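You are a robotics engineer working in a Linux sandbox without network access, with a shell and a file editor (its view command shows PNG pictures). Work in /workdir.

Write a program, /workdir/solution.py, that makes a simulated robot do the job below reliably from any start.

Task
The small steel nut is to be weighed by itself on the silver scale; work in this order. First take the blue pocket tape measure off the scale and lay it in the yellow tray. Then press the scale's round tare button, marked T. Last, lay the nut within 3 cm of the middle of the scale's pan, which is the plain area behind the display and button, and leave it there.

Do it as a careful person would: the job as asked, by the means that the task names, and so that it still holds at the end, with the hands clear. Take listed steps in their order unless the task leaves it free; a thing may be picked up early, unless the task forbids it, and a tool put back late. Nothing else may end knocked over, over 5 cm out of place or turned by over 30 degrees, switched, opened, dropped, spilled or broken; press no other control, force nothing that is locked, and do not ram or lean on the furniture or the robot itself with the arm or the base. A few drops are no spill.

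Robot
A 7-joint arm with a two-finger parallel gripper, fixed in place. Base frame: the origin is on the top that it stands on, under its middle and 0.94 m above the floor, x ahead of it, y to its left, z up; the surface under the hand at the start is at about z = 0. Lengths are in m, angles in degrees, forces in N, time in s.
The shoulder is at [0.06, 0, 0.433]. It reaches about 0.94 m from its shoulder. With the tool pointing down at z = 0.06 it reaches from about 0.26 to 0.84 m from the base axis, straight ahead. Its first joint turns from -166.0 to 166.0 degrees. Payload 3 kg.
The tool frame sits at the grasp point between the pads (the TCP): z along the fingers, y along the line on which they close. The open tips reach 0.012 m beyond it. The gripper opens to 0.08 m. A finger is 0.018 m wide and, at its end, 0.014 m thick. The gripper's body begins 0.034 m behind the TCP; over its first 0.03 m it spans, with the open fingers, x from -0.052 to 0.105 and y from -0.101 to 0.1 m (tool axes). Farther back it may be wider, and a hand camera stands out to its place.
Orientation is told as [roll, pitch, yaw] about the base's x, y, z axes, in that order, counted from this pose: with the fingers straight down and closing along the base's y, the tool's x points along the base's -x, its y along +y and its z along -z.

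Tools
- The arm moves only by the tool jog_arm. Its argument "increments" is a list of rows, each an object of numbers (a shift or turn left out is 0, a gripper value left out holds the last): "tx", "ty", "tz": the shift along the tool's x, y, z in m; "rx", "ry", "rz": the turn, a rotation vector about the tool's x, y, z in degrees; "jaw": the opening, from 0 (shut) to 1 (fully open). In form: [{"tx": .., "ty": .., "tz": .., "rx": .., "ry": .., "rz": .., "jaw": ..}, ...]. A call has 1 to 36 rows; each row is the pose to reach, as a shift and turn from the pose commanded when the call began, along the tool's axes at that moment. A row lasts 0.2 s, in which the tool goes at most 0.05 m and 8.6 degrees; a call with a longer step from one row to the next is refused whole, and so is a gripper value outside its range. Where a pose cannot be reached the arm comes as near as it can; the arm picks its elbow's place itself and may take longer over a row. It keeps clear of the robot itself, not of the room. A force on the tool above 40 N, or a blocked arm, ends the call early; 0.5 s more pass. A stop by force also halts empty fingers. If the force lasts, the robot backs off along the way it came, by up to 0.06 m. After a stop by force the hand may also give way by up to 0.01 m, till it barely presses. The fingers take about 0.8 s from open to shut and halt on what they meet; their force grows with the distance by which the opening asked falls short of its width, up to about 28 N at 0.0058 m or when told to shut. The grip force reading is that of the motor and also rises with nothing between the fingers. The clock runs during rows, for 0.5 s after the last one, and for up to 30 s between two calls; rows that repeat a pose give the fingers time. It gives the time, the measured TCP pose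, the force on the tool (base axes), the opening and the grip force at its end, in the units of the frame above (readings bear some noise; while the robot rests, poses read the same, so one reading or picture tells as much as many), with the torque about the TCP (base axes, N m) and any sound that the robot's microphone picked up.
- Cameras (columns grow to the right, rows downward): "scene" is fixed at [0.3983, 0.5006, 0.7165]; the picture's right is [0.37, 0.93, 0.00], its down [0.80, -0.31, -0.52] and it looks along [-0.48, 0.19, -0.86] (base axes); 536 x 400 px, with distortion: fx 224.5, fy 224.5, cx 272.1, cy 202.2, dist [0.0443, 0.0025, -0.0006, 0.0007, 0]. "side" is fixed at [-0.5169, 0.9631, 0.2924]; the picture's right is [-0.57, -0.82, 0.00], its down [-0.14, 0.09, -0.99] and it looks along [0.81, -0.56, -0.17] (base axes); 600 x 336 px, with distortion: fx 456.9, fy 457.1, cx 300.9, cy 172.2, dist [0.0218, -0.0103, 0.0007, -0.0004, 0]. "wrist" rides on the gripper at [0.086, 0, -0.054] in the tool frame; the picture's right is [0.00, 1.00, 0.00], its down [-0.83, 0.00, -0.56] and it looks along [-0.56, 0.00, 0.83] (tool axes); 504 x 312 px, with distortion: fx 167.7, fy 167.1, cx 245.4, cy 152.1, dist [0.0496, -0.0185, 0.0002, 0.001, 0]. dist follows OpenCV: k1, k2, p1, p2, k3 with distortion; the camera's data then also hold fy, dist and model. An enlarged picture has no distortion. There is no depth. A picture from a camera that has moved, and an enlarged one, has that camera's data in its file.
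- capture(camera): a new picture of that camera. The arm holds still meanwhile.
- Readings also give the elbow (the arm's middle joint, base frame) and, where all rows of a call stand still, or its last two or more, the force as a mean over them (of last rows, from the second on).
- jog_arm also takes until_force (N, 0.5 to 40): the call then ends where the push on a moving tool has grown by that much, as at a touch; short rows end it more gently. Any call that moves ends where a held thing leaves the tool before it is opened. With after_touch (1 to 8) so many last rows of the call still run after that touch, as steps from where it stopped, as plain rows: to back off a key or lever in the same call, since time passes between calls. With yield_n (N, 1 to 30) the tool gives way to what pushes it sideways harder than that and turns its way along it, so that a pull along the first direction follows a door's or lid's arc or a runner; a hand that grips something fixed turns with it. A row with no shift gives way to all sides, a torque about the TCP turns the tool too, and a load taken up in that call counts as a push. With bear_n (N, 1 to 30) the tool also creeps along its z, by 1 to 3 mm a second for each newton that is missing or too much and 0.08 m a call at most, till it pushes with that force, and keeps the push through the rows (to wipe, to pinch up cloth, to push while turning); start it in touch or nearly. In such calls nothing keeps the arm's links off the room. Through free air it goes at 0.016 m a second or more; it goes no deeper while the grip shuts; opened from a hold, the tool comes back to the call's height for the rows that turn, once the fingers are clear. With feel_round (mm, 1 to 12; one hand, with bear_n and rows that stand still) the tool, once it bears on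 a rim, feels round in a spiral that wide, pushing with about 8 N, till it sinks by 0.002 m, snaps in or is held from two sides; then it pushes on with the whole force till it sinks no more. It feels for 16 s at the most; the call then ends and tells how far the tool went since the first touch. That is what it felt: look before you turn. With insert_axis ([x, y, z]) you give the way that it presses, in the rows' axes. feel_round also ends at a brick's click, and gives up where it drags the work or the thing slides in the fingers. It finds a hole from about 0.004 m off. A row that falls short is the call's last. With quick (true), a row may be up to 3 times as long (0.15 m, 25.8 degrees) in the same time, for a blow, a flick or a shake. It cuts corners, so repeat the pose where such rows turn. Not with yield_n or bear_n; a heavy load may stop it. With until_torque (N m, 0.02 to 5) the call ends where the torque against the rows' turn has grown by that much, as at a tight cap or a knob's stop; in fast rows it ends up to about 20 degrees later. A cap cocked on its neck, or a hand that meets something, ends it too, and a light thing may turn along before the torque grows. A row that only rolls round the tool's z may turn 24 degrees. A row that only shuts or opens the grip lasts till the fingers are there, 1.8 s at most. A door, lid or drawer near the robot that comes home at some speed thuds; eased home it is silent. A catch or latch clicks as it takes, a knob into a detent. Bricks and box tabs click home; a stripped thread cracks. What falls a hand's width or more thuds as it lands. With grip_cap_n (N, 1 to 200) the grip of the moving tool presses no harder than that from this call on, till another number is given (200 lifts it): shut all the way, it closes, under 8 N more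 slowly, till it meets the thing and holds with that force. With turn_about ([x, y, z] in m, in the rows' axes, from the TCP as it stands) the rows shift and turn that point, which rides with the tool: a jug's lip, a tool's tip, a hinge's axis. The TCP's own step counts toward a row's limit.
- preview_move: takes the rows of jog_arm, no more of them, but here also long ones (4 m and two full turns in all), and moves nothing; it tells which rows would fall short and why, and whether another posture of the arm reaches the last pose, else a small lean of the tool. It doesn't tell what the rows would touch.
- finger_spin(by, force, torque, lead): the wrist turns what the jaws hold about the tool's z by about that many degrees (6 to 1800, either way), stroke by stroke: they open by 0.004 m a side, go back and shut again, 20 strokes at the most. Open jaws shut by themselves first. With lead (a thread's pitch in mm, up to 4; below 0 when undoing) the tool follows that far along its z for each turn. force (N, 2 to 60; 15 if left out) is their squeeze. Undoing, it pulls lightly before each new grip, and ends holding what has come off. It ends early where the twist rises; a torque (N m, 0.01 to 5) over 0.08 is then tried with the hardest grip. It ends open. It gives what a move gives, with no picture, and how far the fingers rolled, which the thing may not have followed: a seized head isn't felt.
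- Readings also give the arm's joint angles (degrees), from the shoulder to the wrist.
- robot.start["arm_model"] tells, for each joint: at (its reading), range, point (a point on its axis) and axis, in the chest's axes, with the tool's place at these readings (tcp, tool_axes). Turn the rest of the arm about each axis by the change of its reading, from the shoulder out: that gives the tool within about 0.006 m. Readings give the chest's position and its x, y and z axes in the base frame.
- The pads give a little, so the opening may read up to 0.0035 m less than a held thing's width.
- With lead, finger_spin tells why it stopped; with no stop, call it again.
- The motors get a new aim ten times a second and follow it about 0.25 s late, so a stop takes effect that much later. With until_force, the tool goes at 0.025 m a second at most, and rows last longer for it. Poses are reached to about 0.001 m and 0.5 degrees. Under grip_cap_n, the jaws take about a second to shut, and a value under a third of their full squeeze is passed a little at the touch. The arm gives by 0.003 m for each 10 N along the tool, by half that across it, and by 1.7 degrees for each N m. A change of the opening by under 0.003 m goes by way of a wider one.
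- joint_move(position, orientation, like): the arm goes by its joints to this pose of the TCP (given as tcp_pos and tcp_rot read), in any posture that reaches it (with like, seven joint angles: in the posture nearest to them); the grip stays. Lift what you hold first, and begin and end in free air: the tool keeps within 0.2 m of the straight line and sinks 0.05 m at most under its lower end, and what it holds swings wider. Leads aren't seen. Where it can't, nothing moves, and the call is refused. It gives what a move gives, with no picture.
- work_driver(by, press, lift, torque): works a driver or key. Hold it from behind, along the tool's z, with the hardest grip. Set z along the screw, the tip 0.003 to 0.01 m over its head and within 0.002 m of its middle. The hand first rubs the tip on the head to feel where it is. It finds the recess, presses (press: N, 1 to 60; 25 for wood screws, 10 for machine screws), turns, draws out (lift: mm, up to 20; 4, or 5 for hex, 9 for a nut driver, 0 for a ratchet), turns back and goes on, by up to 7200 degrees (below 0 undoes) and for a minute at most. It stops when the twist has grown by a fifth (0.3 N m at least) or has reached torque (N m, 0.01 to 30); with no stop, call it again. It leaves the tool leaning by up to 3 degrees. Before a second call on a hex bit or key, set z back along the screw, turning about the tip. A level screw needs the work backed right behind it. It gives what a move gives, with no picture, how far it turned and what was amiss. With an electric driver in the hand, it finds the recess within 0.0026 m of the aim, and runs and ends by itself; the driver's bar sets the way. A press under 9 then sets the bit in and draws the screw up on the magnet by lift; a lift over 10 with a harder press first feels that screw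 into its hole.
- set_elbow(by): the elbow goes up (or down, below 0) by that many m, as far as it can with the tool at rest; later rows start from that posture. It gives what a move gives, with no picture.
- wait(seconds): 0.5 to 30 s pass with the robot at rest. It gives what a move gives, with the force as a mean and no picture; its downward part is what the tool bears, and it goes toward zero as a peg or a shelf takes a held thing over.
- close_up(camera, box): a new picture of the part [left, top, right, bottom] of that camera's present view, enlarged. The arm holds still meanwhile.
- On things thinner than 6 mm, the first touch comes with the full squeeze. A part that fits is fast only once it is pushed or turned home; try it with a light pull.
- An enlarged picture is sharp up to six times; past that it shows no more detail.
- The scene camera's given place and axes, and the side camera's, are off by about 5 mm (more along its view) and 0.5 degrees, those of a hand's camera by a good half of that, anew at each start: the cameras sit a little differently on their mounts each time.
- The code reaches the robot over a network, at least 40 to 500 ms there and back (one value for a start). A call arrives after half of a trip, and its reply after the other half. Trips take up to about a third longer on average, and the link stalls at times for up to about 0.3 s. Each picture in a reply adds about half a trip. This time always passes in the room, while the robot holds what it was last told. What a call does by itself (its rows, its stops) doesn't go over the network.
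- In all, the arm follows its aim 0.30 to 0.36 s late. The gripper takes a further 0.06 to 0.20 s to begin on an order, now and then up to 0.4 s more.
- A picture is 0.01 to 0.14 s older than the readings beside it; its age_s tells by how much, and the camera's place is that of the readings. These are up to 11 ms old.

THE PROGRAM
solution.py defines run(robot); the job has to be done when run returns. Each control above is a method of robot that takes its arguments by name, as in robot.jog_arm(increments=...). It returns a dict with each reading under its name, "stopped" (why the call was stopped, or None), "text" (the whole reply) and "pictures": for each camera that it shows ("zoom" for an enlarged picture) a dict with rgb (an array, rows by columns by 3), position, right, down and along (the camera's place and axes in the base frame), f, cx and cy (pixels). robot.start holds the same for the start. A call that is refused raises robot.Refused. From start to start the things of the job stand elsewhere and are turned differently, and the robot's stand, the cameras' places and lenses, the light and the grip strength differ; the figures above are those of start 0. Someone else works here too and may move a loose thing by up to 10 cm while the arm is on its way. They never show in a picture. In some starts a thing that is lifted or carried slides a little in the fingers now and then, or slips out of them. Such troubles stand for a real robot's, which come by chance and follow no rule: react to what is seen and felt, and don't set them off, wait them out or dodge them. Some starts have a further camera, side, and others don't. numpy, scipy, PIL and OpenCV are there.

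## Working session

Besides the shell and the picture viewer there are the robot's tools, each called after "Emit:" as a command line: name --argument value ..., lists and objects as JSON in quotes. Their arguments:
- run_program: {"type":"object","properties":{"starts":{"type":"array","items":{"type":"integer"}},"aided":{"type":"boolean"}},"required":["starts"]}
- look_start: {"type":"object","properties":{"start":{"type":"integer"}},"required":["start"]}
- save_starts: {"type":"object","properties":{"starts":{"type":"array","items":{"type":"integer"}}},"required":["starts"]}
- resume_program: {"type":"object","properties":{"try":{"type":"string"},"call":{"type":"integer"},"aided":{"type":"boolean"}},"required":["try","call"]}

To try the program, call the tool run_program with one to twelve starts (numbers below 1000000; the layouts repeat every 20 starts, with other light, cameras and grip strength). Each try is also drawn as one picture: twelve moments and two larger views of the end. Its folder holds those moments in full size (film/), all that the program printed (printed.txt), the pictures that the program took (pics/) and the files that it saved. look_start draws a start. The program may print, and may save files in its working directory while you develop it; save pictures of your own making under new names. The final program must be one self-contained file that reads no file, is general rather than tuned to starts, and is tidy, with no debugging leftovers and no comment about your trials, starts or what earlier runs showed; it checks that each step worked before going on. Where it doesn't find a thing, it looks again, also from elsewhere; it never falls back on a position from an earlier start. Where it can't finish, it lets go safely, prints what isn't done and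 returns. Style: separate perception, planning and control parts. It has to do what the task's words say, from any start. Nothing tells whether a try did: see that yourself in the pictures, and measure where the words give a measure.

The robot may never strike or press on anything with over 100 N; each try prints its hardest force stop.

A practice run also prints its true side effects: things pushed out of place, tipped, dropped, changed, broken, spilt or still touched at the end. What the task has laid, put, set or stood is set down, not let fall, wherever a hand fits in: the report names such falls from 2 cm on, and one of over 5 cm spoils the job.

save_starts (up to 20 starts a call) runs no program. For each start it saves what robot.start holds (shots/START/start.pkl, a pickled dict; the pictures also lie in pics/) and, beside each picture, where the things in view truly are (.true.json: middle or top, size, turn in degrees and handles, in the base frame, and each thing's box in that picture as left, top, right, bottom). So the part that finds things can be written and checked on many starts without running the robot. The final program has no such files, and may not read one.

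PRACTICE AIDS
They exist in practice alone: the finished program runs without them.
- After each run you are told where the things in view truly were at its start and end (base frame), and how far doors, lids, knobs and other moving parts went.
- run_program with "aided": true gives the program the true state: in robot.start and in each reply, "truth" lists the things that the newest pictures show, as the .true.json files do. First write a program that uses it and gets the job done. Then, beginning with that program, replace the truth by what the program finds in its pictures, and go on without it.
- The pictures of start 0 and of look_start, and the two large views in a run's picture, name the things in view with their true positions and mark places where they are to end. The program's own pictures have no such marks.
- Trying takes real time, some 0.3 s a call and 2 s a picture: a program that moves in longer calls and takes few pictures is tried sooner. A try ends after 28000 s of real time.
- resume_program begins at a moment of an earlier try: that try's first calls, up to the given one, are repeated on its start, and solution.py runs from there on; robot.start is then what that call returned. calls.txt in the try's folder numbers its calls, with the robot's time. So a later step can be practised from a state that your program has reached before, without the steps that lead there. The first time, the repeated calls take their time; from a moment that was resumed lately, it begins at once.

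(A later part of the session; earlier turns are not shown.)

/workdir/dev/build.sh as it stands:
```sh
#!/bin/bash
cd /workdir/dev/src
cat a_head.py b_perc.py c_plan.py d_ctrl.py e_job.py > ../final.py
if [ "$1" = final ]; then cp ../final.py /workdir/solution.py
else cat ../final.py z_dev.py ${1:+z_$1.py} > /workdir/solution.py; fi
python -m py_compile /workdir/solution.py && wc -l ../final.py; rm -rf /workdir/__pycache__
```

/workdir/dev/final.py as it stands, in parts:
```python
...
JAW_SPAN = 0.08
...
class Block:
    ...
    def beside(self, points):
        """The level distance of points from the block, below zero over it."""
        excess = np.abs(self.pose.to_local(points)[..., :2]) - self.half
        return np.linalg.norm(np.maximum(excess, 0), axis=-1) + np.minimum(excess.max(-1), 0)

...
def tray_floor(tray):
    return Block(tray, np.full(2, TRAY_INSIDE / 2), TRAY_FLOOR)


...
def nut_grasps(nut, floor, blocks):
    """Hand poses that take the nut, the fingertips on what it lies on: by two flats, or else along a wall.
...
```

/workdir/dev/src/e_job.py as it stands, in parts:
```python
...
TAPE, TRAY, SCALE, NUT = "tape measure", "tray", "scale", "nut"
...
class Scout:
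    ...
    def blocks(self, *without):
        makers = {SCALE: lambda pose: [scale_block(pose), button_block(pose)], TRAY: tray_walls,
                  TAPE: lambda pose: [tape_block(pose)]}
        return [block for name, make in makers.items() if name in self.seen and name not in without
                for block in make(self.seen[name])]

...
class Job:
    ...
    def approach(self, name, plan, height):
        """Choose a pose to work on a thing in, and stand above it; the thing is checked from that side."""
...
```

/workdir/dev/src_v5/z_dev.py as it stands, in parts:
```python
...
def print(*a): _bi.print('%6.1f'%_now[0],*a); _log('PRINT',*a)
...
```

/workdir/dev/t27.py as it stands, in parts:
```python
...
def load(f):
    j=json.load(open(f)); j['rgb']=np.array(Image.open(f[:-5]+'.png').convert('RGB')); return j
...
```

```bash
cd /workdir; cat dev/src/e_job.py
```

```text
# --------------------------------------------------------------------- the job

ATTEMPTS = 12
CARRY_STEP = 0.012
TAPE, TRAY, SCALE, NUT = "tape measure", "tray", "scale", "nut"
HOVER_HEIGHT = {TAPE: 0.122, TRAY: 0.16, SCALE: 0.125, NUT: 0.09}
CLOSE_UP_SPAN = {TAPE: 0.12, TRAY: 0.3, SCALE: 0.12, NUT: 0.06}
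GRIPPED_WIDTH = {TAPE: (0.025, 0.079), NUT: (0.006, 0.021)}


class Scout:
    """Finds things, moving the hand camera where needed, and remembers where it last saw them."""

    def __init__(self, robot, arm):
        self.arm = arm
        self.cameras = Cameras(robot, arm)
        self.seen = {}
        self.focus = arm.pose.position
        self.nut_may_stand = False  # it lies flat until it has fallen

    def blocks(self, *without):
        makers = {SCALE: lambda pose: [scale_block(pose), button_block(pose)], TRAY: tray_walls,
                  TAPE: lambda pose: [tape_block(pose)]}
        return [block for name, make in makers.items() if name in self.seen and name not in without
                for block in make(self.seen[name])]

    def floors(self):
        makers = {SCALE: scale_block, TRAY: tray_floor}
        return [make(self.seen[name]) for name, make in makers.items() if name in self.seen]

    def floor_under(self, point):
        return max([floor.top for floor in self.floors() if floor.beside(point) < 0], default=0.0)

    def place_of(self, name):
        """The point to look at for a thing seen before."""
        pose = self.seen[name]
        return pose.to_base(BUTTON_MIDDLE * 0.6) if name == SCALE else pose.position

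    def guesses(self, name, view):
        if name == NUT:
            return rough_nuts(view, self.focus)
        if name == TAPE:
            return rough_tapes(view)
        pose = (measure_tray if name == TRAY else measure_scale)(view)
        return [pose.position] if pose else []

    def measure(self, name, camera, near):
        """Measure a thing in a close-up of a place, and remember it; None if it is not there."""
        view = self.cameras.look_closely(camera, near, CLOSE_UP_SPAN[name])
        if name in (TAPE, NUT):
            pose = (measure_tape if name == TAPE else measure_nut)(view, near, self.floors())
            if not pose and name == NUT and self.nut_may_stand and apart(near, self.arm.pose.position) < 0.15:
                pose = measure_standing_nut(view, near, self.floors(), self.seen[SCALE])
        else:
            pose = (measure_tray if name == TRAY else measure_scale)(view)
        if pose:
            self.seen[name] = pose
        return pose

    def glance(self, camera="wrist"):
        """Note the scale and the tray if one picture shows them; returns that picture.

        Only the hand camera's view of the tray is exact; else it counts where a thing is new or has moved.
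        """
        view = self.cameras.look(camera)
        for name, pose in ((SCALE, measure_scale(view)), (TRAY, measure_tray(view))):
            if pose and ((name, camera) == (TRAY, "wrist") or name not in self.seen
                         or apart(pose.position, self.seen[name].position) > 0.025):
                self.seen[name] = pose
        return view

    def spot(self, name, camera, thoroughly=False):
        """Look for a thing from where the arm is; thoroughly means in enlarged parts round the focus too."""
        places = at_height(self.focus, 0) + np.vstack([np.zeros(3), ring(6, 0.25)]) if thoroughly else []
        views = chain([self.glance(camera)], (self.cameras.look_closely(camera, place, 0.3) for place in places))
        return any(self.measure(name, camera, place) for view in views for place in self.guesses(name, view)[:3])

    def spot_standing_nut(self, around):
        """Go over the ground round a place in close-ups, in which alone a nut on edge shows."""
        places = sorted(around + np.vstack([ring(6, 0.045), ring(12, 0.085)]), key=lambda at: apart(at, self.focus))
        return self.nut_may_stand and any(
            self.measure(NUT, "wrist", at_height(at, self.floor_under(at) + NUT_FLATS / 2)) for at in places)

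    def search(self, name):
        """Look for a thing with both cameras, from one lookout after another."""
        if name in self.seen:
            self.focus = self.seen.pop(name).position
        for swing, gaze in ((0, 0), (25, 60), (25, 0), (0, -50), (-25, 0), (0, 130)):
            with suppress(Mishap):
                self.arm.move(route(self.arm.pose, lookout(self.focus, swing, gaze)))
            if any(self.spot(name, camera, thoroughly=name in (SCALE, NUT)) for camera in ("wrist", "scene")):
                return
        raise GiveUp(f"the {name} is nowhere to be seen")

    def hover(self, name, yaw):
        """Hold the hand over a thing, or as near to that as the arm gets."""
        place = self.place_of(name)
        height = HOVER_HEIGHT[name] + (self.floor_under(place) if name == NUT else 0.0)
        self.arm.move(route(self.arm.pose, overhead(at_height(place, height), yaw)), tolerance=0.1)

    def locate(self, name, yaw=None):
        """Measure a thing from close above till two looks agree, so that it is known to lie still.

        Where it does not show from one side, the others are tried, and then it is searched for.
        """
        sides = []
        for _ in range(14):
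            if name not in self.seen:
                self.search(name)
            sides = sides or [0, 60, -60, 120]
            before = self.place_of(name)
            self.hover(name, (azimuth(before) if yaw is None else yaw) + sides[0])
            if self.measure(name, "wrist", before):
                if apart(self.place_of(name), before) < 0.003:
                    self.focus = before
                    return self.seen[name]
            elif not (self.spot(name, "wrist") or name == NUT and self.spot_standing_nut(before)):
                del sides[0]
                if not sides:
                    self.search(name)
        raise GiveUp(f"the {name} cannot be measured")

    def still_there(self, name):
        """Whether a look from where the hand is shows a thing at its known place."""
        known, place = self.seen[name], self.place_of(name)
        there = self.measure(name, "wrist", place) and apart(self.place_of(name), place) < 0.006
        self.seen[name] = known
        return there

    def calibrate(self):
        """Find the error of the hand camera's mount by looking at the tape measure from three sides."""
        for _ in range(3):
            place = self.locate(TAPE).position
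            hands, views = [], []
            for side in (40, -40, 0):
                self.hover(TAPE, azimuth(place) + side)
                hands.append(self.arm.pose)
                views.append(self.cameras.look_closely("wrist", place, CLOSE_UP_SPAN[TAPE]))
            tapes = [labelled_tape(view, place) for view in views]
            if all(tape and tape.tilt < 7 for tape in tapes):
                error, spread = mount_error(hands, views, tapes, self.floor_under(place))
                if spread < 0.001 and np.linalg.norm(error) < 0.014:
                    self.cameras.mount_error = error
                    return


class Job:
    """The three steps, each repeated till a look shows that it has worked."""

    def __init__(self, robot):
        self.arm = Arm(robot)
        self.scout = Scout(robot, self.arm)
        self.hold = None
        self.tried = []  # the poses tried since the last grip that held
        self.steps = [("lay the tape measure in the tray", self.tape_into_tray),
                      ("press the tare button", self.press_tare),
                      ("lay the nut on the middle of the pan", self.nut_onto_pan),
                      ("check that the tape measure is still in the tray", self.tape_into_tray)]

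    def work(self):
        self.get_ready()
        while self.steps:
            name, step = self.steps[0]
            for _ in range(ATTEMPTS):
                try:
                    if step():
                        break
                except Mishap as mishap:
                    print(f"Trying again to {name}: {mishap}.")
                    self.let_go()
            else:
                raise GiveUp("too many attempts")
            self.steps.pop(0)

    def get_ready(self):
        """Bring the arm to a lookout over the work, find the things, and calibrate the hand camera."""
        arm, scout = self.arm, self.scout
        if scout.spot(TAPE, "scene"):
            scout.focus = scout.place_of(TAPE)
        arm.unfold(lookout(scout.focus))
        arm.set_gap(JAW_SPAN)
        if not scout.spot(TAPE, "wrist"):
            scout.search(TAPE)
        scout.focus = scout.place_of(TAPE)
        for name in (SCALE, NUT, TRAY):
            if name not in scout.seen:
                scout.search(name)
        with suppress(Mishap):
            scout.calibrate()

    def first_feasible(self, poses, way_to, what):
        for pose in poses:
            if self.arm.can_pass([*way_to(pose), pose]):
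                return pose
        raise Mishap(f"there is no way to {what}")

    def approach(self, name, plan, height):
        """Choose a pose to work on a thing in, and stand above it; the thing is checked from that side."""
        arm, scout = self.arm, self.scout
        for _ in range(4):
            before = scout.seen[name]
            pose = self.first_feasible(untried_first(plan(before), self.tried),
                                       lambda end: route(arm.pose, end.shifted(height * UP)), f"reach the {name}")
            now = scout.locate(name, hand_yaw(pose))
            if apart(now.position, before.position) < 0.005 and abs(wrap(now.yaw - before.yaw, 30)) < 8:
                pose = pose.shifted(at_height(now.position - before.position, 0))
                arm.move([pose.at_height(arm.pose.position[2]), pose.shifted(height * UP)], step=0.015)
                if scout.still_there(name):
                    return pose
                if apart(scout.locate(name, hand_yaw(pose)).position, now.position) < 0.003:
                    arm.move([pose.at_height(arm.pose.position[2]), pose.shifted(height * UP)], step=0.015)
                    return pose
        raise Mishap(f"the {name} keeps moving")

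    def grip(self, name, grasp, bottom):
        """Go down to a grasp and shut the fingers; at the nut they feel for what it lies on first."""
        arm, (least, most) = self.arm, GRIPPED_WIDTH[name]
        self.tried.append(grasp)
        if arm.lower(grasp, beyond=0.003 if name == NUT else 0.0, force=3 if name == NUT else 5):
            if arm.pose.position[2] > grasp.position[2] + 0.004:
                raise Mishap("the fingers met something on the way down")
            arm.ease_off()
        arm.set_gap(0)
        if not least < arm.gap < most:
            raise Mishap(f"the fingers did not shut on the {name} as they should")
        self.hold, self.tried = Hold(name, arm.pose, self.scout.seen[name], bottom), []

    def check_hold(self):
        """If the held thing is gone, it will be looked for under the hand first."""
        hold = self.hold
        if self.arm.gap < GRIPPED_WIDTH[hold.name][0]:
            self.hold = None
            self.scout.seen[hold.name] = hold.carried(self.arm.pose).at_height(hold.thing.position[2])
            self.scout.nut_may_stand |= hold.name == NUT
            raise Mishap(f"the {hold.name} slipped out of the fingers")

    def carry(self, waypoints):
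        try:
            self.arm.move(waypoints, step=CARRY_STEP)
        finally:
            self.check_hold()

    def set_down(self, pose, gap):
        """Lower the held thing till it rests where it should, open the fingers and draw back."""
        touched = self.arm.lower(pose, beyond=0.008, force=3)
        self.check_hold()
        if not touched or self.arm.pose.position[2] > pose.position[2] + 0.016:
            self.arm.rise(pose.position[2] + 0.03)
            return False
        self.arm.set_gap(max(gap, self.arm.gap + 0.01))
        self.hold = None
        self.arm.rise(TRAVEL_HEIGHT)
        return True

    def let_go(self):
        """Leave the hand empty, open and clear; what it holds is put back where it was taken from."""
        arm = self.arm
        if self.hold:
            with suppress(Mishap):
                self.carry(carry_route(arm.pose, self.hold.hand, max(arm.pose.position[2], self.hold.hand.position[2])))
        if self.hold:
            arm.lower(arm.pose.at_height(self.hold.height_for(0.0)), beyond=0.005, force=3)
        if arm.gap > 0.005:
            arm.set_gap(arm.gap + 0.012)
        self.hold = None
        arm.rise(TRAVEL_HEIGHT)
        arm.set_gap(JAW_SPAN)

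    def tape_into_tray(self):
        """Returns True if the tape measure lies in the tray; otherwise takes it there, or nearer if it is far."""
        arm, scout = self.arm, self.scout
        arm.set_gap(JAW_SPAN)
        tape = scout.locate(TAPE)
        scout.glance()
        if lies_in(tape, scout.seen[TRAY]):
            return True
        floor = scout.floor_under(tape.position)
        try:
            grasp = self.approach(TAPE, lambda pose: tape_grasps(pose, floor, scout.blocks(TAPE)), 0.036)
            self.grip(TAPE, grasp, bottom=scout.seen[TAPE].to_base(TAPE_CASE)[:, 2].min())
        except Mishap:
            if is_propped(tape):
                self.push_tape_flat()
            raise
        if abs(hand_lean(grasp)) > SLIGHT_LEAN:
            self.bring_tape_nearer()
        else:
            scout.glance("scene")
            self.carry_tape_to_rim()
            self.set_tape_in_tray()
        return False

    def bring_tape_nearer(self):
        """Set a tape measure that lay far off down on the near part of the pan, where it can be taken upright."""
        middle = self.scout.seen[SCALE].to_base(PAN_MIDDLE)
        placing = self.hold.placing(middle - 0.03 * outward(middle), 0)
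        self.carry(carry_route(self.arm.pose, placing, self.hold.height_for(SCALE_TOP + 0.01)))
        self.scout.seen[TAPE] = self.hold.carried(placing)
        if not self.set_down(placing, TAPE_RELEASE_GAP):
            raise Mishap("the tape measure could not be set down on the pan")

    def push_tape_flat(self):
        """Push a propped-up tape measure that the fingers could not take, so that it comes to lie flat."""
        arm = self.arm
        self.let_go()
        tape = self.scout.locate(TAPE)
        start, end = push_off_prop(tape, self.scout.blocks(TAPE))
        if is_propped(tape) and min(slack(start), slack(end)) > 0.005:
            arm.set_gap(0)
            arm.move([*route(arm.pose, start)[:-1], start.shifted(0.03 * UP)])
            if not arm.lower(start, beyond=0.0, force=3):
                arm.follow(straight_path(start, end, 0.004), until_force=5)

    def way_into_tray(self):
        """The pose that sets the held tape measure down in the tray, and waypoints to above that."""
        start, hold = self.arm.pose, self.hold
        height = hold.height_for(TRAY_RIM + 0.01)
        placings = untried_first(tape_placings(hold, self.scout.seen[TRAY], start), self.tried)
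        placing = self.first_feasible(placings, lambda end: carry_route(start, end, height), "reach into the tray")
        return placing, carry_route(start, placing, height)

    def carry_tape_to_rim(self):
        """Carry the tape measure up to the tray, and allow for how far it has slid down in the fingers by then."""
        def sag():
            return measure_sag(self.scout.cameras.look("wrist"), self.hold.carried(self.arm.pose))

        _, way = self.way_into_tray()
        if outside := short_of_tray(path_through(self.arm.pose, way, CARRY_STEP), self.scout.seen[TRAY]):
            before = sag()
            self.carry(outside)
            after = sag()
            if None not in (before, after) and after - before > 0.003:
                self.hold = self.hold.sagged(after - before)

    def set_tape_in_tray(self):
        """Set the held tape measure down, once a look from above, from one side or another, confirms the tray."""
        scout = self.scout
        for _ in range(6):
            tray = scout.seen[TRAY]
            placing, way = self.way_into_tray()
            self.carry(way)
            if not (now := measure_tray(scout.cameras.look("wrist"), tray)):
                self.tried.append(placing)
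                scout.glance("scene")
                continue
            scout.seen[TRAY] = now
            if apart(now.position, tray.position) < 0.003 and abs(wrap(now.yaw - tray.yaw, 90)) < 3:
                scout.seen[TAPE] = self.hold.carried(placing)
                if self.set_down(placing, TAPE_RELEASE_GAP):
                    return
        raise Mishap("the tape measure could not be set down in the tray")

    def display_shows_zero(self):
        scale = self.scout.locate(SCALE)
        return display_glyphs(self.scout.cameras.look_closely("wrist", scale.position, 0.07), scale) == 2

    def press_tare(self):
        """Returns True once the button has clicked and the display shows zero."""
        arm, scout = self.arm, self.scout
        scout.locate(SCALE)
        touch = self.approach(SCALE, button_touches, 0.03)
        arm.set_gap(0)
        arm.move([touch.shifted(0.01 * UP), touch.shifted(0.002 * UP)], step=0.004)
        if not arm.press(force=4):
            raise Mishap("the button did not click")
        self.let_go()
        return self.display_shows_zero()

    def nut_onto_pan(self):
        """Returns True if the nut lies on the middle of the pan; otherwise takes it there."""
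        arm, scout = self.arm, self.scout
        arm.set_gap(JAW_SPAN)
        nut = scout.locate(NUT)
        floor = scout.floor_under(nut.position)
        lies_on_scale = floor == SCALE_TOP and not stands(nut)
        if lies_on_scale and apart(nut.position, scout.locate(SCALE).to_base(PAN_MIDDLE)) < 0.02:
            return True
        grasp = self.approach(NUT, lambda pose: nut_grasps(pose, floor, scout.blocks()), 0.025)
        arm.set_gap(NUT_GAP)
        self.grip(NUT, grasp, bottom=floor)
        if apart((clear := drawn_clear(self.hold, scout.blocks())).position, arm.pose.position) > 0.001:
            self.carry([clear])
        self.take_nut_to_pan()
        return False

    def take_nut_to_pan(self):
        """Carry the held nut low over the scale, and set it down if the scale is still where it was."""
        arm, scout = self.arm, self.scout
        for _ in range(4):
            scale = scout.seen[SCALE]
            highest = highest_between(arm.pose.position, scale.to_base(PAN_MIDDLE), scout.blocks())
            height = self.hold.height_for(highest + 0.011)
            placing = self.first_feasible(nut_placings(self.hold, scale),
                                          lambda end: carry_route(arm.pose, end, height), "reach the pan")
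            self.carry(carry_route(arm.pose, placing, height))
            scout.glance()
            if scout.seen[SCALE] is scale:
                scout.seen[NUT] = self.hold.carried(placing)
                if self.set_down(placing, NUT_GAP):
                    return
        raise Mishap("the nut could not be set down on the pan")


def run(robot):
    job = Job(robot)
    try:
        job.work()
        print("Done: the tape measure is in the tray, the scale is tared, and the nut lies on its pan.")
    except Exception as reason:  # whatever it is, the hand has to end empty and clear
        print(f"Stopped: {reason}. Not done: {'; '.join(name for name, _ in job.steps)}.")
    with suppress(robot.Refused):
        job.let_go()
        job.arm.rise(0.2)
```

```bash
cd /workdir; cat dev/src/z_resume.py; cat dev/src/z_dev.py; ls runs | tail -3; ls runs/054*; sed -n 125,160p runs/054*/*618*/calls.txt 2>/dev/null | cut -c1-200
```

```text
# ---- development only: complete robot.start after a resume
_run2=run
def run(robot):
    if 'scene' not in (robot.start.get('pictures') or {}) or 'wrist' not in robot.start['pictures']:
        pics={c:list(robot.capture(camera=c)['pictures'].values())[0] for c in ('scene','wrist')}
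        robot.start['pictures']=pics
    _run2(robot)


# ---- development trailer (not part of the final program)
import pickle as _pk, time as _time, traceback as _tb, builtins as _bi
_run=run
_LOG=open('log.txt','w'); _T={}; _REC=[]; _now=[0]
def _log(*a): _bi.print('%6.1f'%_now[0],*a,file=_LOG,flush=True)
def print(*a): _bi.print('%6.1f'%_now[0],*a); _log('PRINT',*a)
np.set_printoptions(precision=4,suppress=True,linewidth=200)
class _Spy:
    def __init__(s,r): s.r=r; s.start=r.start; s.Refused=r.Refused; s.n=0; s.pics=0; s.pv=0
    def __getattr__(s,name):
        def call(**k):
            s.n+=1
            try: r=getattr(s.r,name)(**k)
            except s.r.Refused as e: _log(s.n,name,'REFUSED',e); raise
            for t in r.get('truth') or []: _T[t['name']]=t
            if 'time_s' in r: _now[0]=r['time_s']
            if 'tcp_pos' in r:
                rows=k.get('increments',[])
                _log(s.n,name,len(rows),{a:b for a,b in k.items() if a not in('increments','like','position','orientation')},rows[0] if len(rows)==1 else '',r['tcp_pos'],r['tcp_rot'],'F',r.get('mean force',r['contact_force']),'gap',r['finger_gap'],r['stopped'] or '','SHORT' if 'out of reach' in r['text'] else '', [l for l in r['text'].split('\n') if 'sound' in l or 'heard' in l] or '')
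                if 'bear_n' in k: _log(r['text'].replace('\n',' | '))
            elif name=='preview_move': s.pv+=1; _log(s.n,name,r['text'][:130].replace('\n',' '))
            else:
                s.pics+=1; _REC.append((s.n,name,k,list(r['pictures'].values())[0],dict(_T))); _log(s.n,name,k)
            return r
        return call
_TN={'measure_tape':('pocket tape measure','centre',180),'measure_tray':('yellow to test tray','top',90),'measure_scale':('parts scale pan','top',360),'measure_nut':('nut','centre',60),'measure_standing_nut':('nut','centre',180)}
def _wrap(fn):
    f=globals()[fn]
    def g(*a,**k):
        r=f(*a,**k)
        if fn in _TN and r is not None:
            n,key,per=_TN[fn]; t=_T.get(n); p=r.to_base(PAN_MIDDLE) if fn=='measure_scale' else r.position
            _log('     ',fn,p,'yaw %.1f tilt %.1f'%(r.yaw,r.tilt),*(('err',(Pose.level(t[key],t['yaw']).to_local(p)*1000).round(1),round(wrap(r.yaw-t['yaw'],per),1),'truetilt',t.get('tilt')) if t else ()))
        else: _log('     ',fn,r)
        return r
    globals()[fn]=g
for _n in list(_TN)+['mount_error','display_glyphs','measure_sag']: _wrap(_n)
def run(robot):
    t0=_time.time(); spy=_Spy(robot)
    for t in robot.start.get('truth') or []: _T[t['name']]=t
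    try: _run(spy)
    except Exception: _log(_tb.format_exc()); raise
    finally:
        _pk.dump(_REC,open('rec.pkl','wb')); print('calls',spy.n,'pics',spy.pics,'previews',spy.pv,'real %.0f cpu %.0f'%(_time.time()-t0,_time.process_time()))
054_start608
054_start611
054_start618
runs/054_start603:
calls.txt
film
film.png
log.txt
pics
printed.txt
rec.pkl
solution.py

runs/054_start608:
calls.txt
film
film.png
log.txt
pics
printed.txt
rec.pkl
solution.py

runs/054_start611:
calls.txt
film
film.png
log.txt
pics
printed.txt
rec.pkl
solution.py

runs/054_start618:
calls.txt
film
film.png
log.txt
pics
printed.txt
rec.pkl
solution.py
```

```bash
cd /workdir; grep -nE "^ *[0-9.]+ (1[2-5][0-9]) " runs/054_start618/log.txt | cut -c1-210; sed -n 118,146p runs/054_start618/calls.txt | cut -c1-140
```

```text
163: 193.4 120 jog_arm 1 {} {'jaw': 0.58} [0.1566, 0.6585, 0.0476] [1.5, -21.1, 167.4] F [0.04, 0.1, 0.57] gap 0.0466   
164: 195.3 121 jog_arm 6 {}  [0.1555, 0.6545, 0.1091] [0.1, -21.0, 167.9] F [0.03, -0.23, 0.29] gap 0.0463   
165: 196.6 122 jog_arm 1 {} {'jaw': 1.0} [0.1555, 0.6545, 0.109] [0.1, -21.0, 167.9] F [-0.08, 0.13, -0.02] gap 0.0795   
166: 197.6 123 jog_arm 1 {} {'jaw': 1.0} [0.1555, 0.6545, 0.109] [0.1, -21.0, 167.9] F [0.04, -0.16, -0.26] gap 0.0795   
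167: 202.1 124 jog_arm 19 {}  [0.1958, 0.6901, 0.0884] [0.2, 0.0, 78.5] F [0.16, 0.16, -0.26] gap 0.0795   
168: 202.1 125 close_up {'camera': 'wrist', 'box': [196, 117, 295, 178]}
170: 202.1 126 capture {'camera': 'wrist'}
173: 202.1 127 close_up {'camera': 'wrist', 'box': [228, 65, 345, 137]}
175: 205.3 128 jog_arm 6 {}  [0.1526, 0.6542, 0.092] [-0.2, 0.1, 82.0] F [0.08, 0.18, -0.64] gap 0.0795   
176: 205.3 129 close_up {'camera': 'wrist', 'box': [197, 114, 294, 174]}
178: 205.3 130 preview_move every row is in reach
179: 208.6 131 jog_arm 11 {}  [0.1538, 0.6567, 0.0891] [0.1, 0.1, 27.4] F [0.18, 0.52, -0.65] gap 0.0795   
180: 208.6 132 close_up {'camera': 'wrist', 'box': [195, 114, 294, 175]}
182: 208.6 133 capture {'camera': 'wrist'}
185: 212.7 134 jog_arm 12 {}  [0.1554, 0.654, 0.0926] [-0.2, -0.1, 87.0] F [0.24, 0.79, -0.52] gap 0.0795   
186: 212.7 135 close_up {'camera': 'wrist', 'box': [200, 114, 297, 174]}
188: 216.5 136 jog_arm 14 {}  [0.1527, 0.6526, 0.0371] [0.1, -0.1, 27.3] F [-0.12, 0.05, -0.17] gap 0.0795   
189: 216.5 137 close_up {'camera': 'wrist', 'box': [182, 145, 314, 227]}
191: 218.2 138 jog_arm 4 {}  [0.1557, 0.6573, 0.0892] [0.1, 0.3, 27.3] F [0.13, -0.34, 0.81] gap 0.0795   
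192: 218.2 139 close_up {'camera': 'wrist', 'box': [195, 113, 294, 174]}
194: 218.2 140 capture {'camera': 'wrist'}
197: 222.3 141 jog_arm 12 {}  [0.153, 0.6517, 0.0898] [-0.3, 0.1, 87.2] F [0.06, 0.52, -0.36] gap 0.0795   
198: 222.3 142 close_up {'camera': 'wrist', 'box': [197, 118, 294, 178]}
200: 226.1 143 jog_arm 14 {}  [0.154, 0.6572, 0.0371] [0.0, 0.3, 27.2] F [-0.17, 0.24, -0.23] gap 0.0795   
201: 227.6 144 jog_arm 1 {} {'jaw': 0.42500000000000004} [0.154, 0.6572, 0.0371] [0.0, 0.3, 27.2] F [-0.04, -0.08, 0.04] gap 0.0343   
202: 231.4 145 jog_arm 19 {'until_force': 3}  [0.1541, 0.6524, 0.0125] [0.1, -0.2, 27.2] F [0.1, -0.3, 0.5] gap 0.0343 stopped in row 16: the force on the tool changed by as much as was asked; the commanded pos
203: 232.7 146 jog_arm 3 {}  [0.1541, 0.6525, 0.0125] [0.1, -0.2, 27.2] F [0.13, -0.26, 0.13] gap 0.0343   
204: 234.2 147 jog_arm 3 {}  [0.1543, 0.6522, 0.0143] [0.1, -0.2, 27.2] F [0.17, -0.26, -0.04] gap 0.0343   
205: 235.4 148 jog_arm 1 {} {'jaw': 0.0} [0.1543, 0.6522, 0.0143] [0.1, -0.2, 27.2] F [-0.01, -0.01, -0.09] gap 0.0153   
206: 236.8 149 jog_arm 3 {}  [0.1603, 0.6523, 0.0163] [0.1, -0.2, 27.2] F [0.12, -0.33, -0.33] gap 0.0153   
207: 236.8 150 preview_move every row is in reach
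208: 242.8 151 jog_arm 26 {}  [0.3712, 0.7093, 0.0599] [0.1, -0.1, 66.2] F [0.11, 0.19, 0.07] gap 0.0153   
209: 242.8 152 capture {'camera': 'wrist'}
212: 247.5 153 jog_arm 25 {'until_force': 3}  [0.3711, 0.7114, 0.0327] [0.1, 0.0, 66.7] F [-0.2, -0.2, 0.6] gap 0.0153 stopped in row 19: the force on the tool changed by as much as was asked; the commanded pos
213: 248.6 154 jog_arm 1 {} {'jaw': 0.42500000000000004} [0.3712, 0.7113, 0.0326] [0.1, 0.0, 66.7] F [-0.13, 0.24, -0.07] gap 0.0345   
214: 250.7 155 jog_arm 7 {}  [0.3712, 0.7107, 0.1245] [0.1, 0.0, 66.7] F [0.22, 0.15, 0.29] gap 0.0345   
215: 252.0 156 jog_arm 1 {} {'jaw': 1.0} [0.3712, 0.7108, 0.1244] [0.1, 0.0, 66.7] F [0.06, 0.05, -0.2] gap 0.0797   
216: 253.3 157 jog_arm 3 {}  [0.3708, 0.7121, 0.1081] [0.1, 0.0, 66.7] F [-0.07, 0.09, -0.2] gap 0.0797   
217: 253.3 158 close_up {'camera': 'wrist', 'box': [198, 114, 296, 175]}
219: 255.7 159 jog_arm 7 {}  [0.2676, 0.7401, 0.1271] [-0.3, -0.1, 74.1] F [-0.24, 0.0, -0.07] gap 0.0797   
118 186.7 s jog_arm
119 190.8 s jog_arm
120 193.4 s jog_arm
121 195.3 s jog_arm
122 196.6 s jog_arm
123 197.6 s jog_arm
124 202.1 s jog_arm
125 202.2 s close_up
126 202.4 s capture
127 203.2 s close_up
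128 205.3 s jog_arm
129 205.4 s close_up
130 205.7 s preview_move
131 208.6 s jog_arm
132 208.7 s close_up
133 208.9 s capture
134 212.7 s jog_arm
135 212.8 s close_up
136 216.5 s jog_arm
137 216.6 s close_up
138 218.2 s jog_arm
139 218.3 s close_up
140 218.6 s capture
141 222.3 s jog_arm
142 222.4 s close_up
143 226.1 s jog_arm
144 227.6 s jog_arm
145 231.4 s jog_arm
146 232.7 s jog_arm
```

```bash
cd /workdir; python - <<'E'
p='dev/src/e_job.py'; s=open(p).read()
old="grasp = self.approach(NUT, lambda pose: nut_grasps(pose, floor, scout.blocks()), 0.025)\n"
new="""near_tray = tray_floor(scout.seen[TRAY]).beside(nut.position) < JAW_SPAN  # open fingers keep above its rim
        grasp = self.approach(NUT, lambda pose: nut_grasps(pose, floor, scout.blocks()), 0.04 if near_tray else 0.025)
"""
assert old in s
s=s.replace(old,new); open(p,'w').write(s)
E
grep -n "seen.pop\|del .*seen" dev/src/*.py; awk 'length>120' dev/src/[a-e]_*.py; dev/build.sh resume
```

```text
dev/src/e_job.py:88:            self.focus = self.seen.pop(name).position
1493 ../final.py
```

Emit:
resume_program --try "054_start618" --call 123 --aided true

```text
start 618: the program ran to its end; ended at 313 s after 85 calls; force stops 0; side effects: none; picture: runs/055_start618/film.png
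truly, at the start (base frame, m): pocket tape measure middle [0.37, 0.714, 0.034], turned -135.0 degrees; yellow to test tray top [0.076, 0.572, 0.002], turned 99.0 degrees; parts scale tare button middle [0.261, 0.75, 0.019], slid to -0.0 (shut 0.0, open 0.002); nut middle [0.198, 0.693, 0.004], turned -135.0 degrees; parts scale pan top [0.373, 0.716, 0.018], turned -135.0 degrees; paper towel roll middle [0.41, 0.275, 0.105], turned -135.0 degrees; right monitor screen middle [0.74, 0.163, 0.402], turned to 2.9 degrees (shut -4.0, open 14.0); long cardboard box middle [0.576, 0.209, 0.068], turned -143.0 degrees; right monitor middle [0.755, 0.144, 0.172], turned -142.0 degrees; laptop lead middle [0.593, 0.392, 0.005]; laptop power supply middle [0.29, 0.092, 0.014], turned -135.0 degrees; fuse carton middle [0.46, -0.177, 0.208], turned -140.0 degrees; work glove middle [0.378, 0.501, 0.011]
truly, at the end (base frame, m): pocket tape measure middle [0.072, 0.566, 0.02], turned -137.0 degrees; yellow to test tray top [0.074, 0.57, 0.002], turned 96.0 degrees; parts scale tare button middle [0.261, 0.75, 0.019], slid to -0.0 (shut 0.0, open 0.002); nut middle [0.371, 0.712, 0.022], turned -115.0 degrees; parts scale pan top [0.373, 0.716, 0.018], turned -135.0 degrees; yellow tray middle [0.074, 0.57, 0.018], turned 96.0 degrees; work glove middle [0.378, 0.501, 0.011]; parts scale middle [0.36, 0.729, 0.009], turned -135.0 degrees
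truly, parts that move: parts scale tare button slides from 0 (shut) to 2 (open) mm: -0 at the start, -0 to 2 on the way, -0 at the end; right monitor screen turns from -4 (shut) to 14 (open) degrees: 2.9 at the start, 2.9 to 2.9 on the way, 2.9 at the end; laptop lid turns from 0 (shut) to 125 (open) degrees: 96 at the start, 96 to 96 on the way, 96 at the end
 308.4 Done: the tape measure is in the tray, the scale is tared, and the nut lies on its pan.
 312.7 calls 83 pics 35 previews 3 real 189 cpu 10
```

```bash
cd /workdir; grep -nE "measure_tray|jog_arm" runs/055_start618/log.txt | cut -c1-190 | tail -45; grep -n "near_tray" dev/src/e_job.py
```

```text
32: 218.1 17 jog_arm 14 {}  [0.0729, 0.5691, 0.1226] [0.1, -0.1, 88.7] F [-0.05, 0.62, -0.64] gap 0.0794   
35: 221.0 19 jog_arm 9 {}  [0.0741, 0.5728, 0.1214] [-0.1, 0.4, 128.6] F [-0.1, 0.33, -0.48] gap 0.0794   
37: 224.6 21 jog_arm 14 {}  [0.075, 0.5709, 0.1215] [0.3, 0.1, 48.7] F [-0.05, 0.0, -0.19] gap 0.0794   
39: 227.3 23 jog_arm 9 {}  [0.0717, 0.5718, 0.1211] [-0.2, 0.2, 88.5] F [-0.2, -0.09, 0.08] gap 0.0794   
42: 228.9 25 jog_arm 1 {} {'jaw': 1.0} [0.0717, 0.5718, 0.1212] [-0.2, 0.2, 88.5] F [0.13, 0.14, -0.13] gap 0.0794   
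43: 230.2 26 jog_arm 3 {}  [0.0747, 0.572, 0.1221] [0.1, -0.2, 88.5] F [0.22, 0.06, -0.01] gap 0.0794   
48: 230.2       measure_tray [0.0739 0.5685 0.    ] yaw 7.2 tilt 0.0 err [-2.3  1.4 -2. ] 0.2 truetilt None
49: 233.8 29 jog_arm 11 {}  [0.2649, 0.7399, 0.1271] [-0.3, 0.2, 74.7] F [0.47, 0.45, 0.22] gap 0.0794   
53: 235.5 32 jog_arm 3 {}  [0.2677, 0.7416, 0.1249] [0.3, -0.2, 73.1] F [-0.26, 0.35, -0.13] gap 0.0794   
56: 238.1 34 jog_arm 8 {}  [0.2583, 0.7494, 0.0614] [-0.2, 0.1, 73.1] F [0.01, 0.31, 0.01] gap 0.0794   
59: 240.2 36 jog_arm 1 {} {'jaw': 0.0} [0.2583, 0.7494, 0.0615] [-0.2, 0.1, 73.1] F [-0.03, -0.11, 0.2] gap 0.0   
60: 242.7 37 jog_arm 9 {}  [0.2583, 0.7478, 0.0351] [-0.2, 0.0, 73.6] F [-0.11, -0.02, -0.04] gap 0.0   
61: 245.4 38 jog_arm 10 {'bear_n': 4}  [0.2584, 0.7488, 0.0309] [-0.2, 0.0, 73.6] F [-0.59, -2.03, 3.01] gap 0.0   ['heard: click']
63: 247.5 39 jog_arm 7 {}  [0.2593, 0.7492, 0.1243] [-0.2, 0.0, 73.6] F [0.03, -0.16, 0.23] gap 0.0   
64: 249.2 40 jog_arm 1 {} {'jaw': 1.0} [0.2595, 0.749, 0.1247] [0.1, -0.1, 73.5] F [-0.03, 0.26, 0.05] gap 0.0798   
65: 250.5 41 jog_arm 3 {}  [0.2659, 0.7411, 0.1239] [0.1, -0.1, 74.2] F [-0.19, 0.17, -0.04] gap 0.0798   
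70: 251.8 44 jog_arm 1 {} {'jaw': 1.0} [0.2658, 0.7411, 0.1239] [0.1, -0.1, 74.2] F [0.35, -0.08, -0.2] gap 0.0798   
71: 254.1 45 jog_arm 8 {}  [0.1555, 0.6553, 0.0895] [0.0, 0.2, 81.9] F [0.1, 0.21, -0.43] gap 0.0798   
75: 257.5 48 jog_arm 11 {}  [0.1546, 0.653, 0.0879] [0.2, 0.0, 25.8] F [-0.21, 0.43, -0.42] gap 0.0798   
80: 257.5       measure_tray None
81: 261.7 51 jog_arm 12 {}  [0.1517, 0.6568, 0.0922] [-0.2, 0.0, 86.0] F [0.29, 0.43, -0.22] gap 0.0798   
84: 265.2 53 jog_arm 13 {}  [0.1554, 0.6556, 0.052] [0.1, 0.0, 26.1] F [-0.05, -0.08, -0.16] gap 0.0798   
87: 266.8 55 jog_arm 3 {}  [0.153, 0.656, 0.0905] [-0.1, 0.1, 25.5] F [0.06, -0.6, 0.44] gap 0.0798   
92: 266.8       measure_tray None
93: 271.2 58 jog_arm 12 {}  [0.1539, 0.6532, 0.0881] [-0.2, 0.3, 86.0] F [-0.07, 0.12, -0.31] gap 0.0798   
96: 274.8 60 jog_arm 13 {}  [0.1549, 0.653, 0.0534] [0.5, 0.1, 26.1] F [-0.06, 0.28, -0.4] gap 0.0798   
97: 276.1 61 jog_arm 1 {} {'jaw': 0.42500000000000004} [0.1549, 0.653, 0.0534] [0.5, 0.1, 26.1] F [0.01, 0.09, 0.2] gap 0.034   
98: 281.6 62 jog_arm 26 {'until_force': 3}  [0.155, 0.6551, 0.0123] [0.0, 0.0, 26.1] F [0.7, -0.4, 1.4] gap 0.034 stopped in row 24: the force on the tool changed by as much as was asked; th
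99: 282.9 63 jog_arm 3 {}  [0.155, 0.655, 0.0133] [0.0, -0.1, 26.1] F [-0.07, 0.08, 0.09] gap 0.034   
100: 284.2 64 jog_arm 1 {} {'jaw': 0.0} [0.155, 0.655, 0.0133] [0.0, -0.1, 25.7] F [-0.14, 0.07, 0.03] gap 0.0157   
101: 285.7 65 jog_arm 4 {}  [0.1669, 0.6551, 0.0133] [0.0, -0.1, 25.7] F [0.01, -0.48, 0.19] gap 0.0157   
103: 291.3 67 jog_arm 24 {}  [0.3701, 0.7136, 0.0594] [-0.1, -0.1, 66.6] F [0.02, 0.25, 0.09] gap 0.0157   
106: 291.3       measure_tray None
107: 295.9 69 jog_arm 25 {'until_force': 3}  [0.3707, 0.7118, 0.0314] [-0.1, -0.1, 66.6] F [-0.2, 0.1, 0.2] gap 0.0157 stopped in row 18: the force on the tool changed by as much as was aske
108: 297.0 70 jog_arm 1 {} {'jaw': 0.42500000000000004} [0.3707, 0.7118, 0.0312] [-0.1, 0.0, 66.6] F [0.1, 0.01, 0.19] gap 0.0339   
109: 299.1 71 jog_arm 7 {}  [0.3708, 0.7128, 0.125] [-0.1, -0.1, 66.6] F [0.19, -0.31, 0.26] gap 0.0339   
110: 300.6 72 jog_arm 1 {} {'jaw': 1.0} [0.3708, 0.7128, 0.1247] [-0.1, 0.0, 66.6] F [0.08, -0.11, -0.06] gap 0.08   
111: 301.9 73 jog_arm 3 {}  [0.3686, 0.7116, 0.1082] [-0.1, 0.0, 66.6] F [0.09, 0.0, -0.29] gap 0.08   
114: 304.3 75 jog_arm 7 {}  [0.2665, 0.7433, 0.1248] [0.0, 0.0, 74.2] F [-0.25, -0.16, 0.17] gap 0.08   
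117: 305.5 77 jog_arm 1 {} {'jaw': 1.0} [0.2665, 0.7433, 0.1247] [0.0, 0.0, 74.2] F [-0.18, -0.16, 0.09] gap 0.08   
118: 308.4 78 jog_arm 11 {}  [0.0772, 0.5671, 0.1234] [0.4, -0.1, 88.4] F [-0.15, -0.18, -0.08] gap 0.08   
123: 308.4       measure_tray [0.0735 0.5666 0.    ] yaw 96.4 tilt 0.0 err [-3.3  0.8 -2. ] 0.4 truetilt None
125: 309.9 81 jog_arm 1 {} {'jaw': 1.0} [0.0773, 0.5672, 0.1234] [0.4, -0.1, 88.4] F [0.0, -0.14, -0.3] gap 0.08   
126: 310.8 82 jog_arm 1 {} {'jaw': 1.0} [0.0773, 0.5672, 0.1234] [0.4, -0.1, 88.4] F [-0.09, 0.05, 0.06] gap 0.08   
127: 312.7 83 jog_arm 6 {}  [0.0764, 0.5677, 0.2005] [0.4, -0.1, 88.4] F [0.04, 0.14, 0.33] gap 0.08   
379:        near_tray = tray_floor(scout.seen[TRAY]).beside(nut.position) < JAW_SPAN  # open fingers keep above its rim
380:        grasp = self.approach(NUT, lambda pose: nut_grasps(pose, floor, scout.blocks()), 0.04 if near_tray else 0.025)
```

```bash
cd /workdir; python - <<'E'
import pickle
for n,name,k,pic,T in pickle.load(open('runs/055_start618/rec.pkl','rb')):
    t=T.get('yellow to test tray')
    if t: print(n,name,[round(v,4) for v in t['top']],t['yaw'])
E
```

```text
1 capture [0.075, 0.571, 0.002] 97.0
5 capture [0.075, 0.571, 0.002] 97.0
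6 close_up [0.075, 0.571, 0.002] 97.0
7 close_up [0.075, 0.571, 0.002] 97.0
9 capture [0.075, 0.571, 0.002] 97.0
10 close_up [0.075, 0.571, 0.002] 97.0
11 close_up [0.075, 0.571, 0.002] 97.0
12 close_up [0.075, 0.571, 0.002] 97.0
14 capture [0.075, 0.571, 0.002] 97.0
15 close_up [0.075, 0.571, 0.002] 97.0
16 close_up [0.075, 0.571, 0.002] 97.0
18 close_up [0.075, 0.571, 0.002] 97.0
20 close_up [0.075, 0.571, 0.002] 97.0
22 close_up [0.075, 0.571, 0.002] 97.0
24 close_up [0.075, 0.571, 0.002] 97.0
27 close_up [0.075, 0.571, 0.002] 97.0
28 capture [0.075, 0.571, 0.002] 97.0
30 close_up [0.075, 0.571, 0.002] 97.0
33 close_up [0.075, 0.571, 0.002] 97.0
35 close_up [0.075, 0.571, 0.002] 97.0
42 close_up [0.075, 0.571, 0.002] 97.0
43 close_up [0.075, 0.571, 0.002] 97.0
46 close_up [0.075, 0.571, 0.002] 97.0
49 close_up [0.075, 0.571, 0.002] 97.0
50 capture [0.075, 0.571, 0.002] 97.0
52 close_up [0.075, 0.571, 0.002] 97.0
54 close_up [0.075, 0.571, 0.002] 97.0
56 close_up [0.075, 0.571, 0.002] 97.0
57 capture [0.075, 0.571, 0.002] 97.0
59 close_up [0.075, 0.571, 0.002] 97.0
68 capture [0.074, 0.57, 0.002] 96.0
74 close_up [0.074, 0.57, 0.002] 96.0
76 close_up [0.074, 0.57, 0.002] 96.0
79 close_up [0.074, 0.57, 0.002] 96.0
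80 capture [0.074, 0.57, 0.002] 96.0
```

View /workdir/runs/055_start618/film.png

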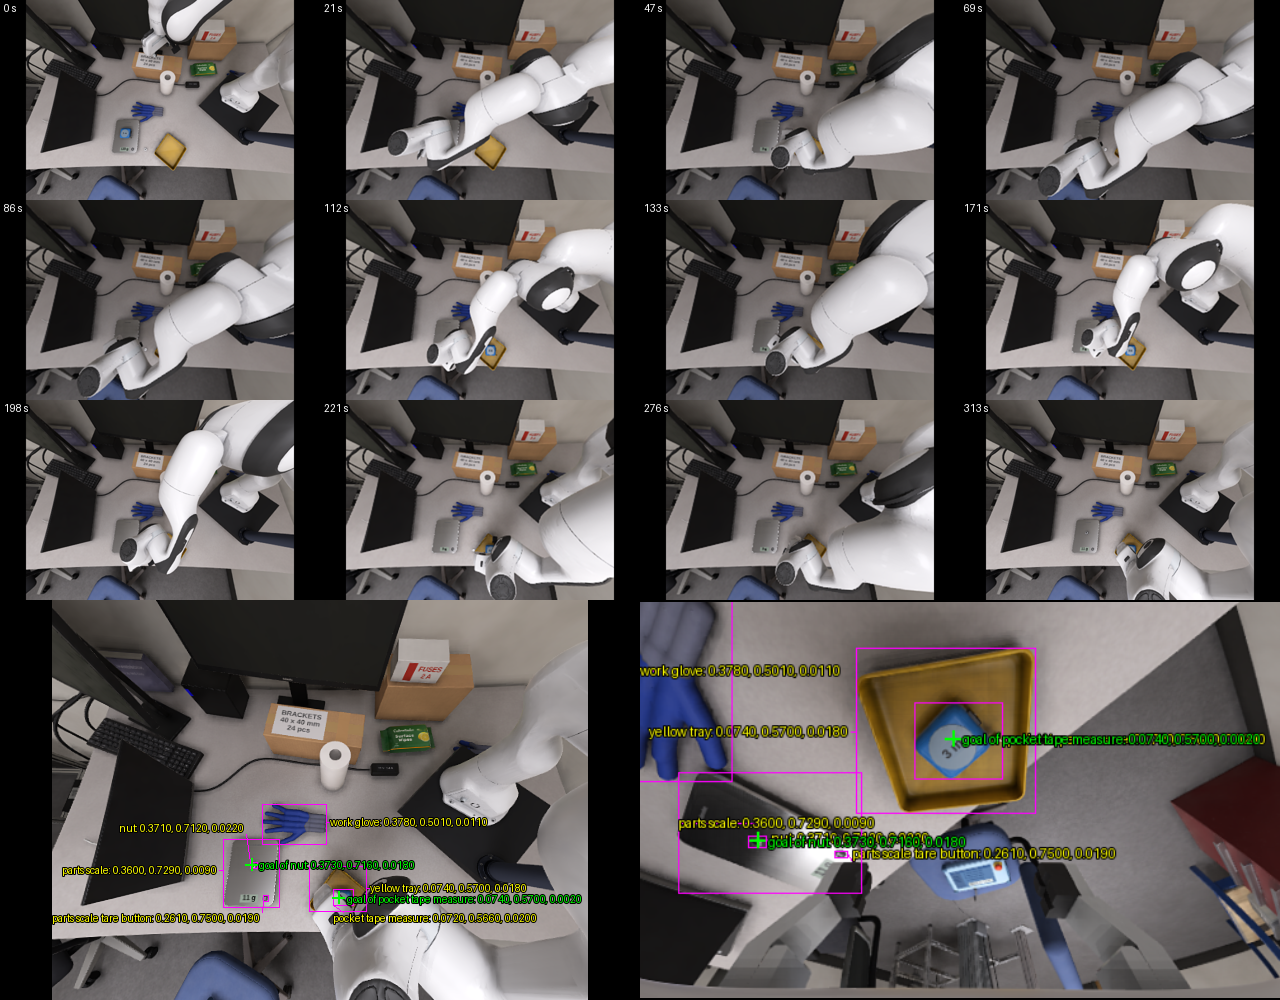

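```bash
cd /workdir; dev/build.sh final; cp solution.py dev/final_v6.py; rm -rf dev/src_v6; cp -r dev/src dev/src_v6
awk 'length>120' solution.py | wc -l
python -m pyflakes solution.py 2>&1 | head
python - <<'E'
import ast,re
s=open('/workdir/solution.py').read(); t=ast.parse(s)
names=set()
for n in ast.walk(t):
    if isinstance(n,(ast.FunctionDef,ast.ClassDef)): names.add(n.name)
for n in t.body:
    if isinstance(n,ast.Assign):
        for x in ast.walk(n):
            if isinstance(x,ast.Name) and isinstance(x.ctx,ast.Store): names.add(x.id)
    if isinstance(n,(ast.Import,ast.ImportFrom)):
        for a in n.names: names.add(a.asname or a.name)
print('unused:',[n for n in names if len(re.findall(r'\b'+n+r'\b',s))<2])
print(re.findall(r'truth|open\(|pickle|debug|TODO|trial',s))
E
tail -15 solution.py
```

```text
1493 ../final.py
0
python3.13: No module named pyflakes
unused: []
[]
                if self.set_down(placing, NUT_GAP):
                    return
        raise Mishap("the nut could not be set down on the pan")


def run(robot):
    job = Job(robot)
    try:
        job.work()
        print("Done: the tape measure is in the tray, the scale is tared, and the nut lies on its pan.")
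    except Exception as reason:  # whatever it is, the hand has to end empty and clear
        print(f"Stopped: {reason}. Not done: {'; '.join(name for name, _ in job.steps)}.")
    with suppress(robot.Refused):
        job.let_go()
        job.arm.rise(0.2)
```

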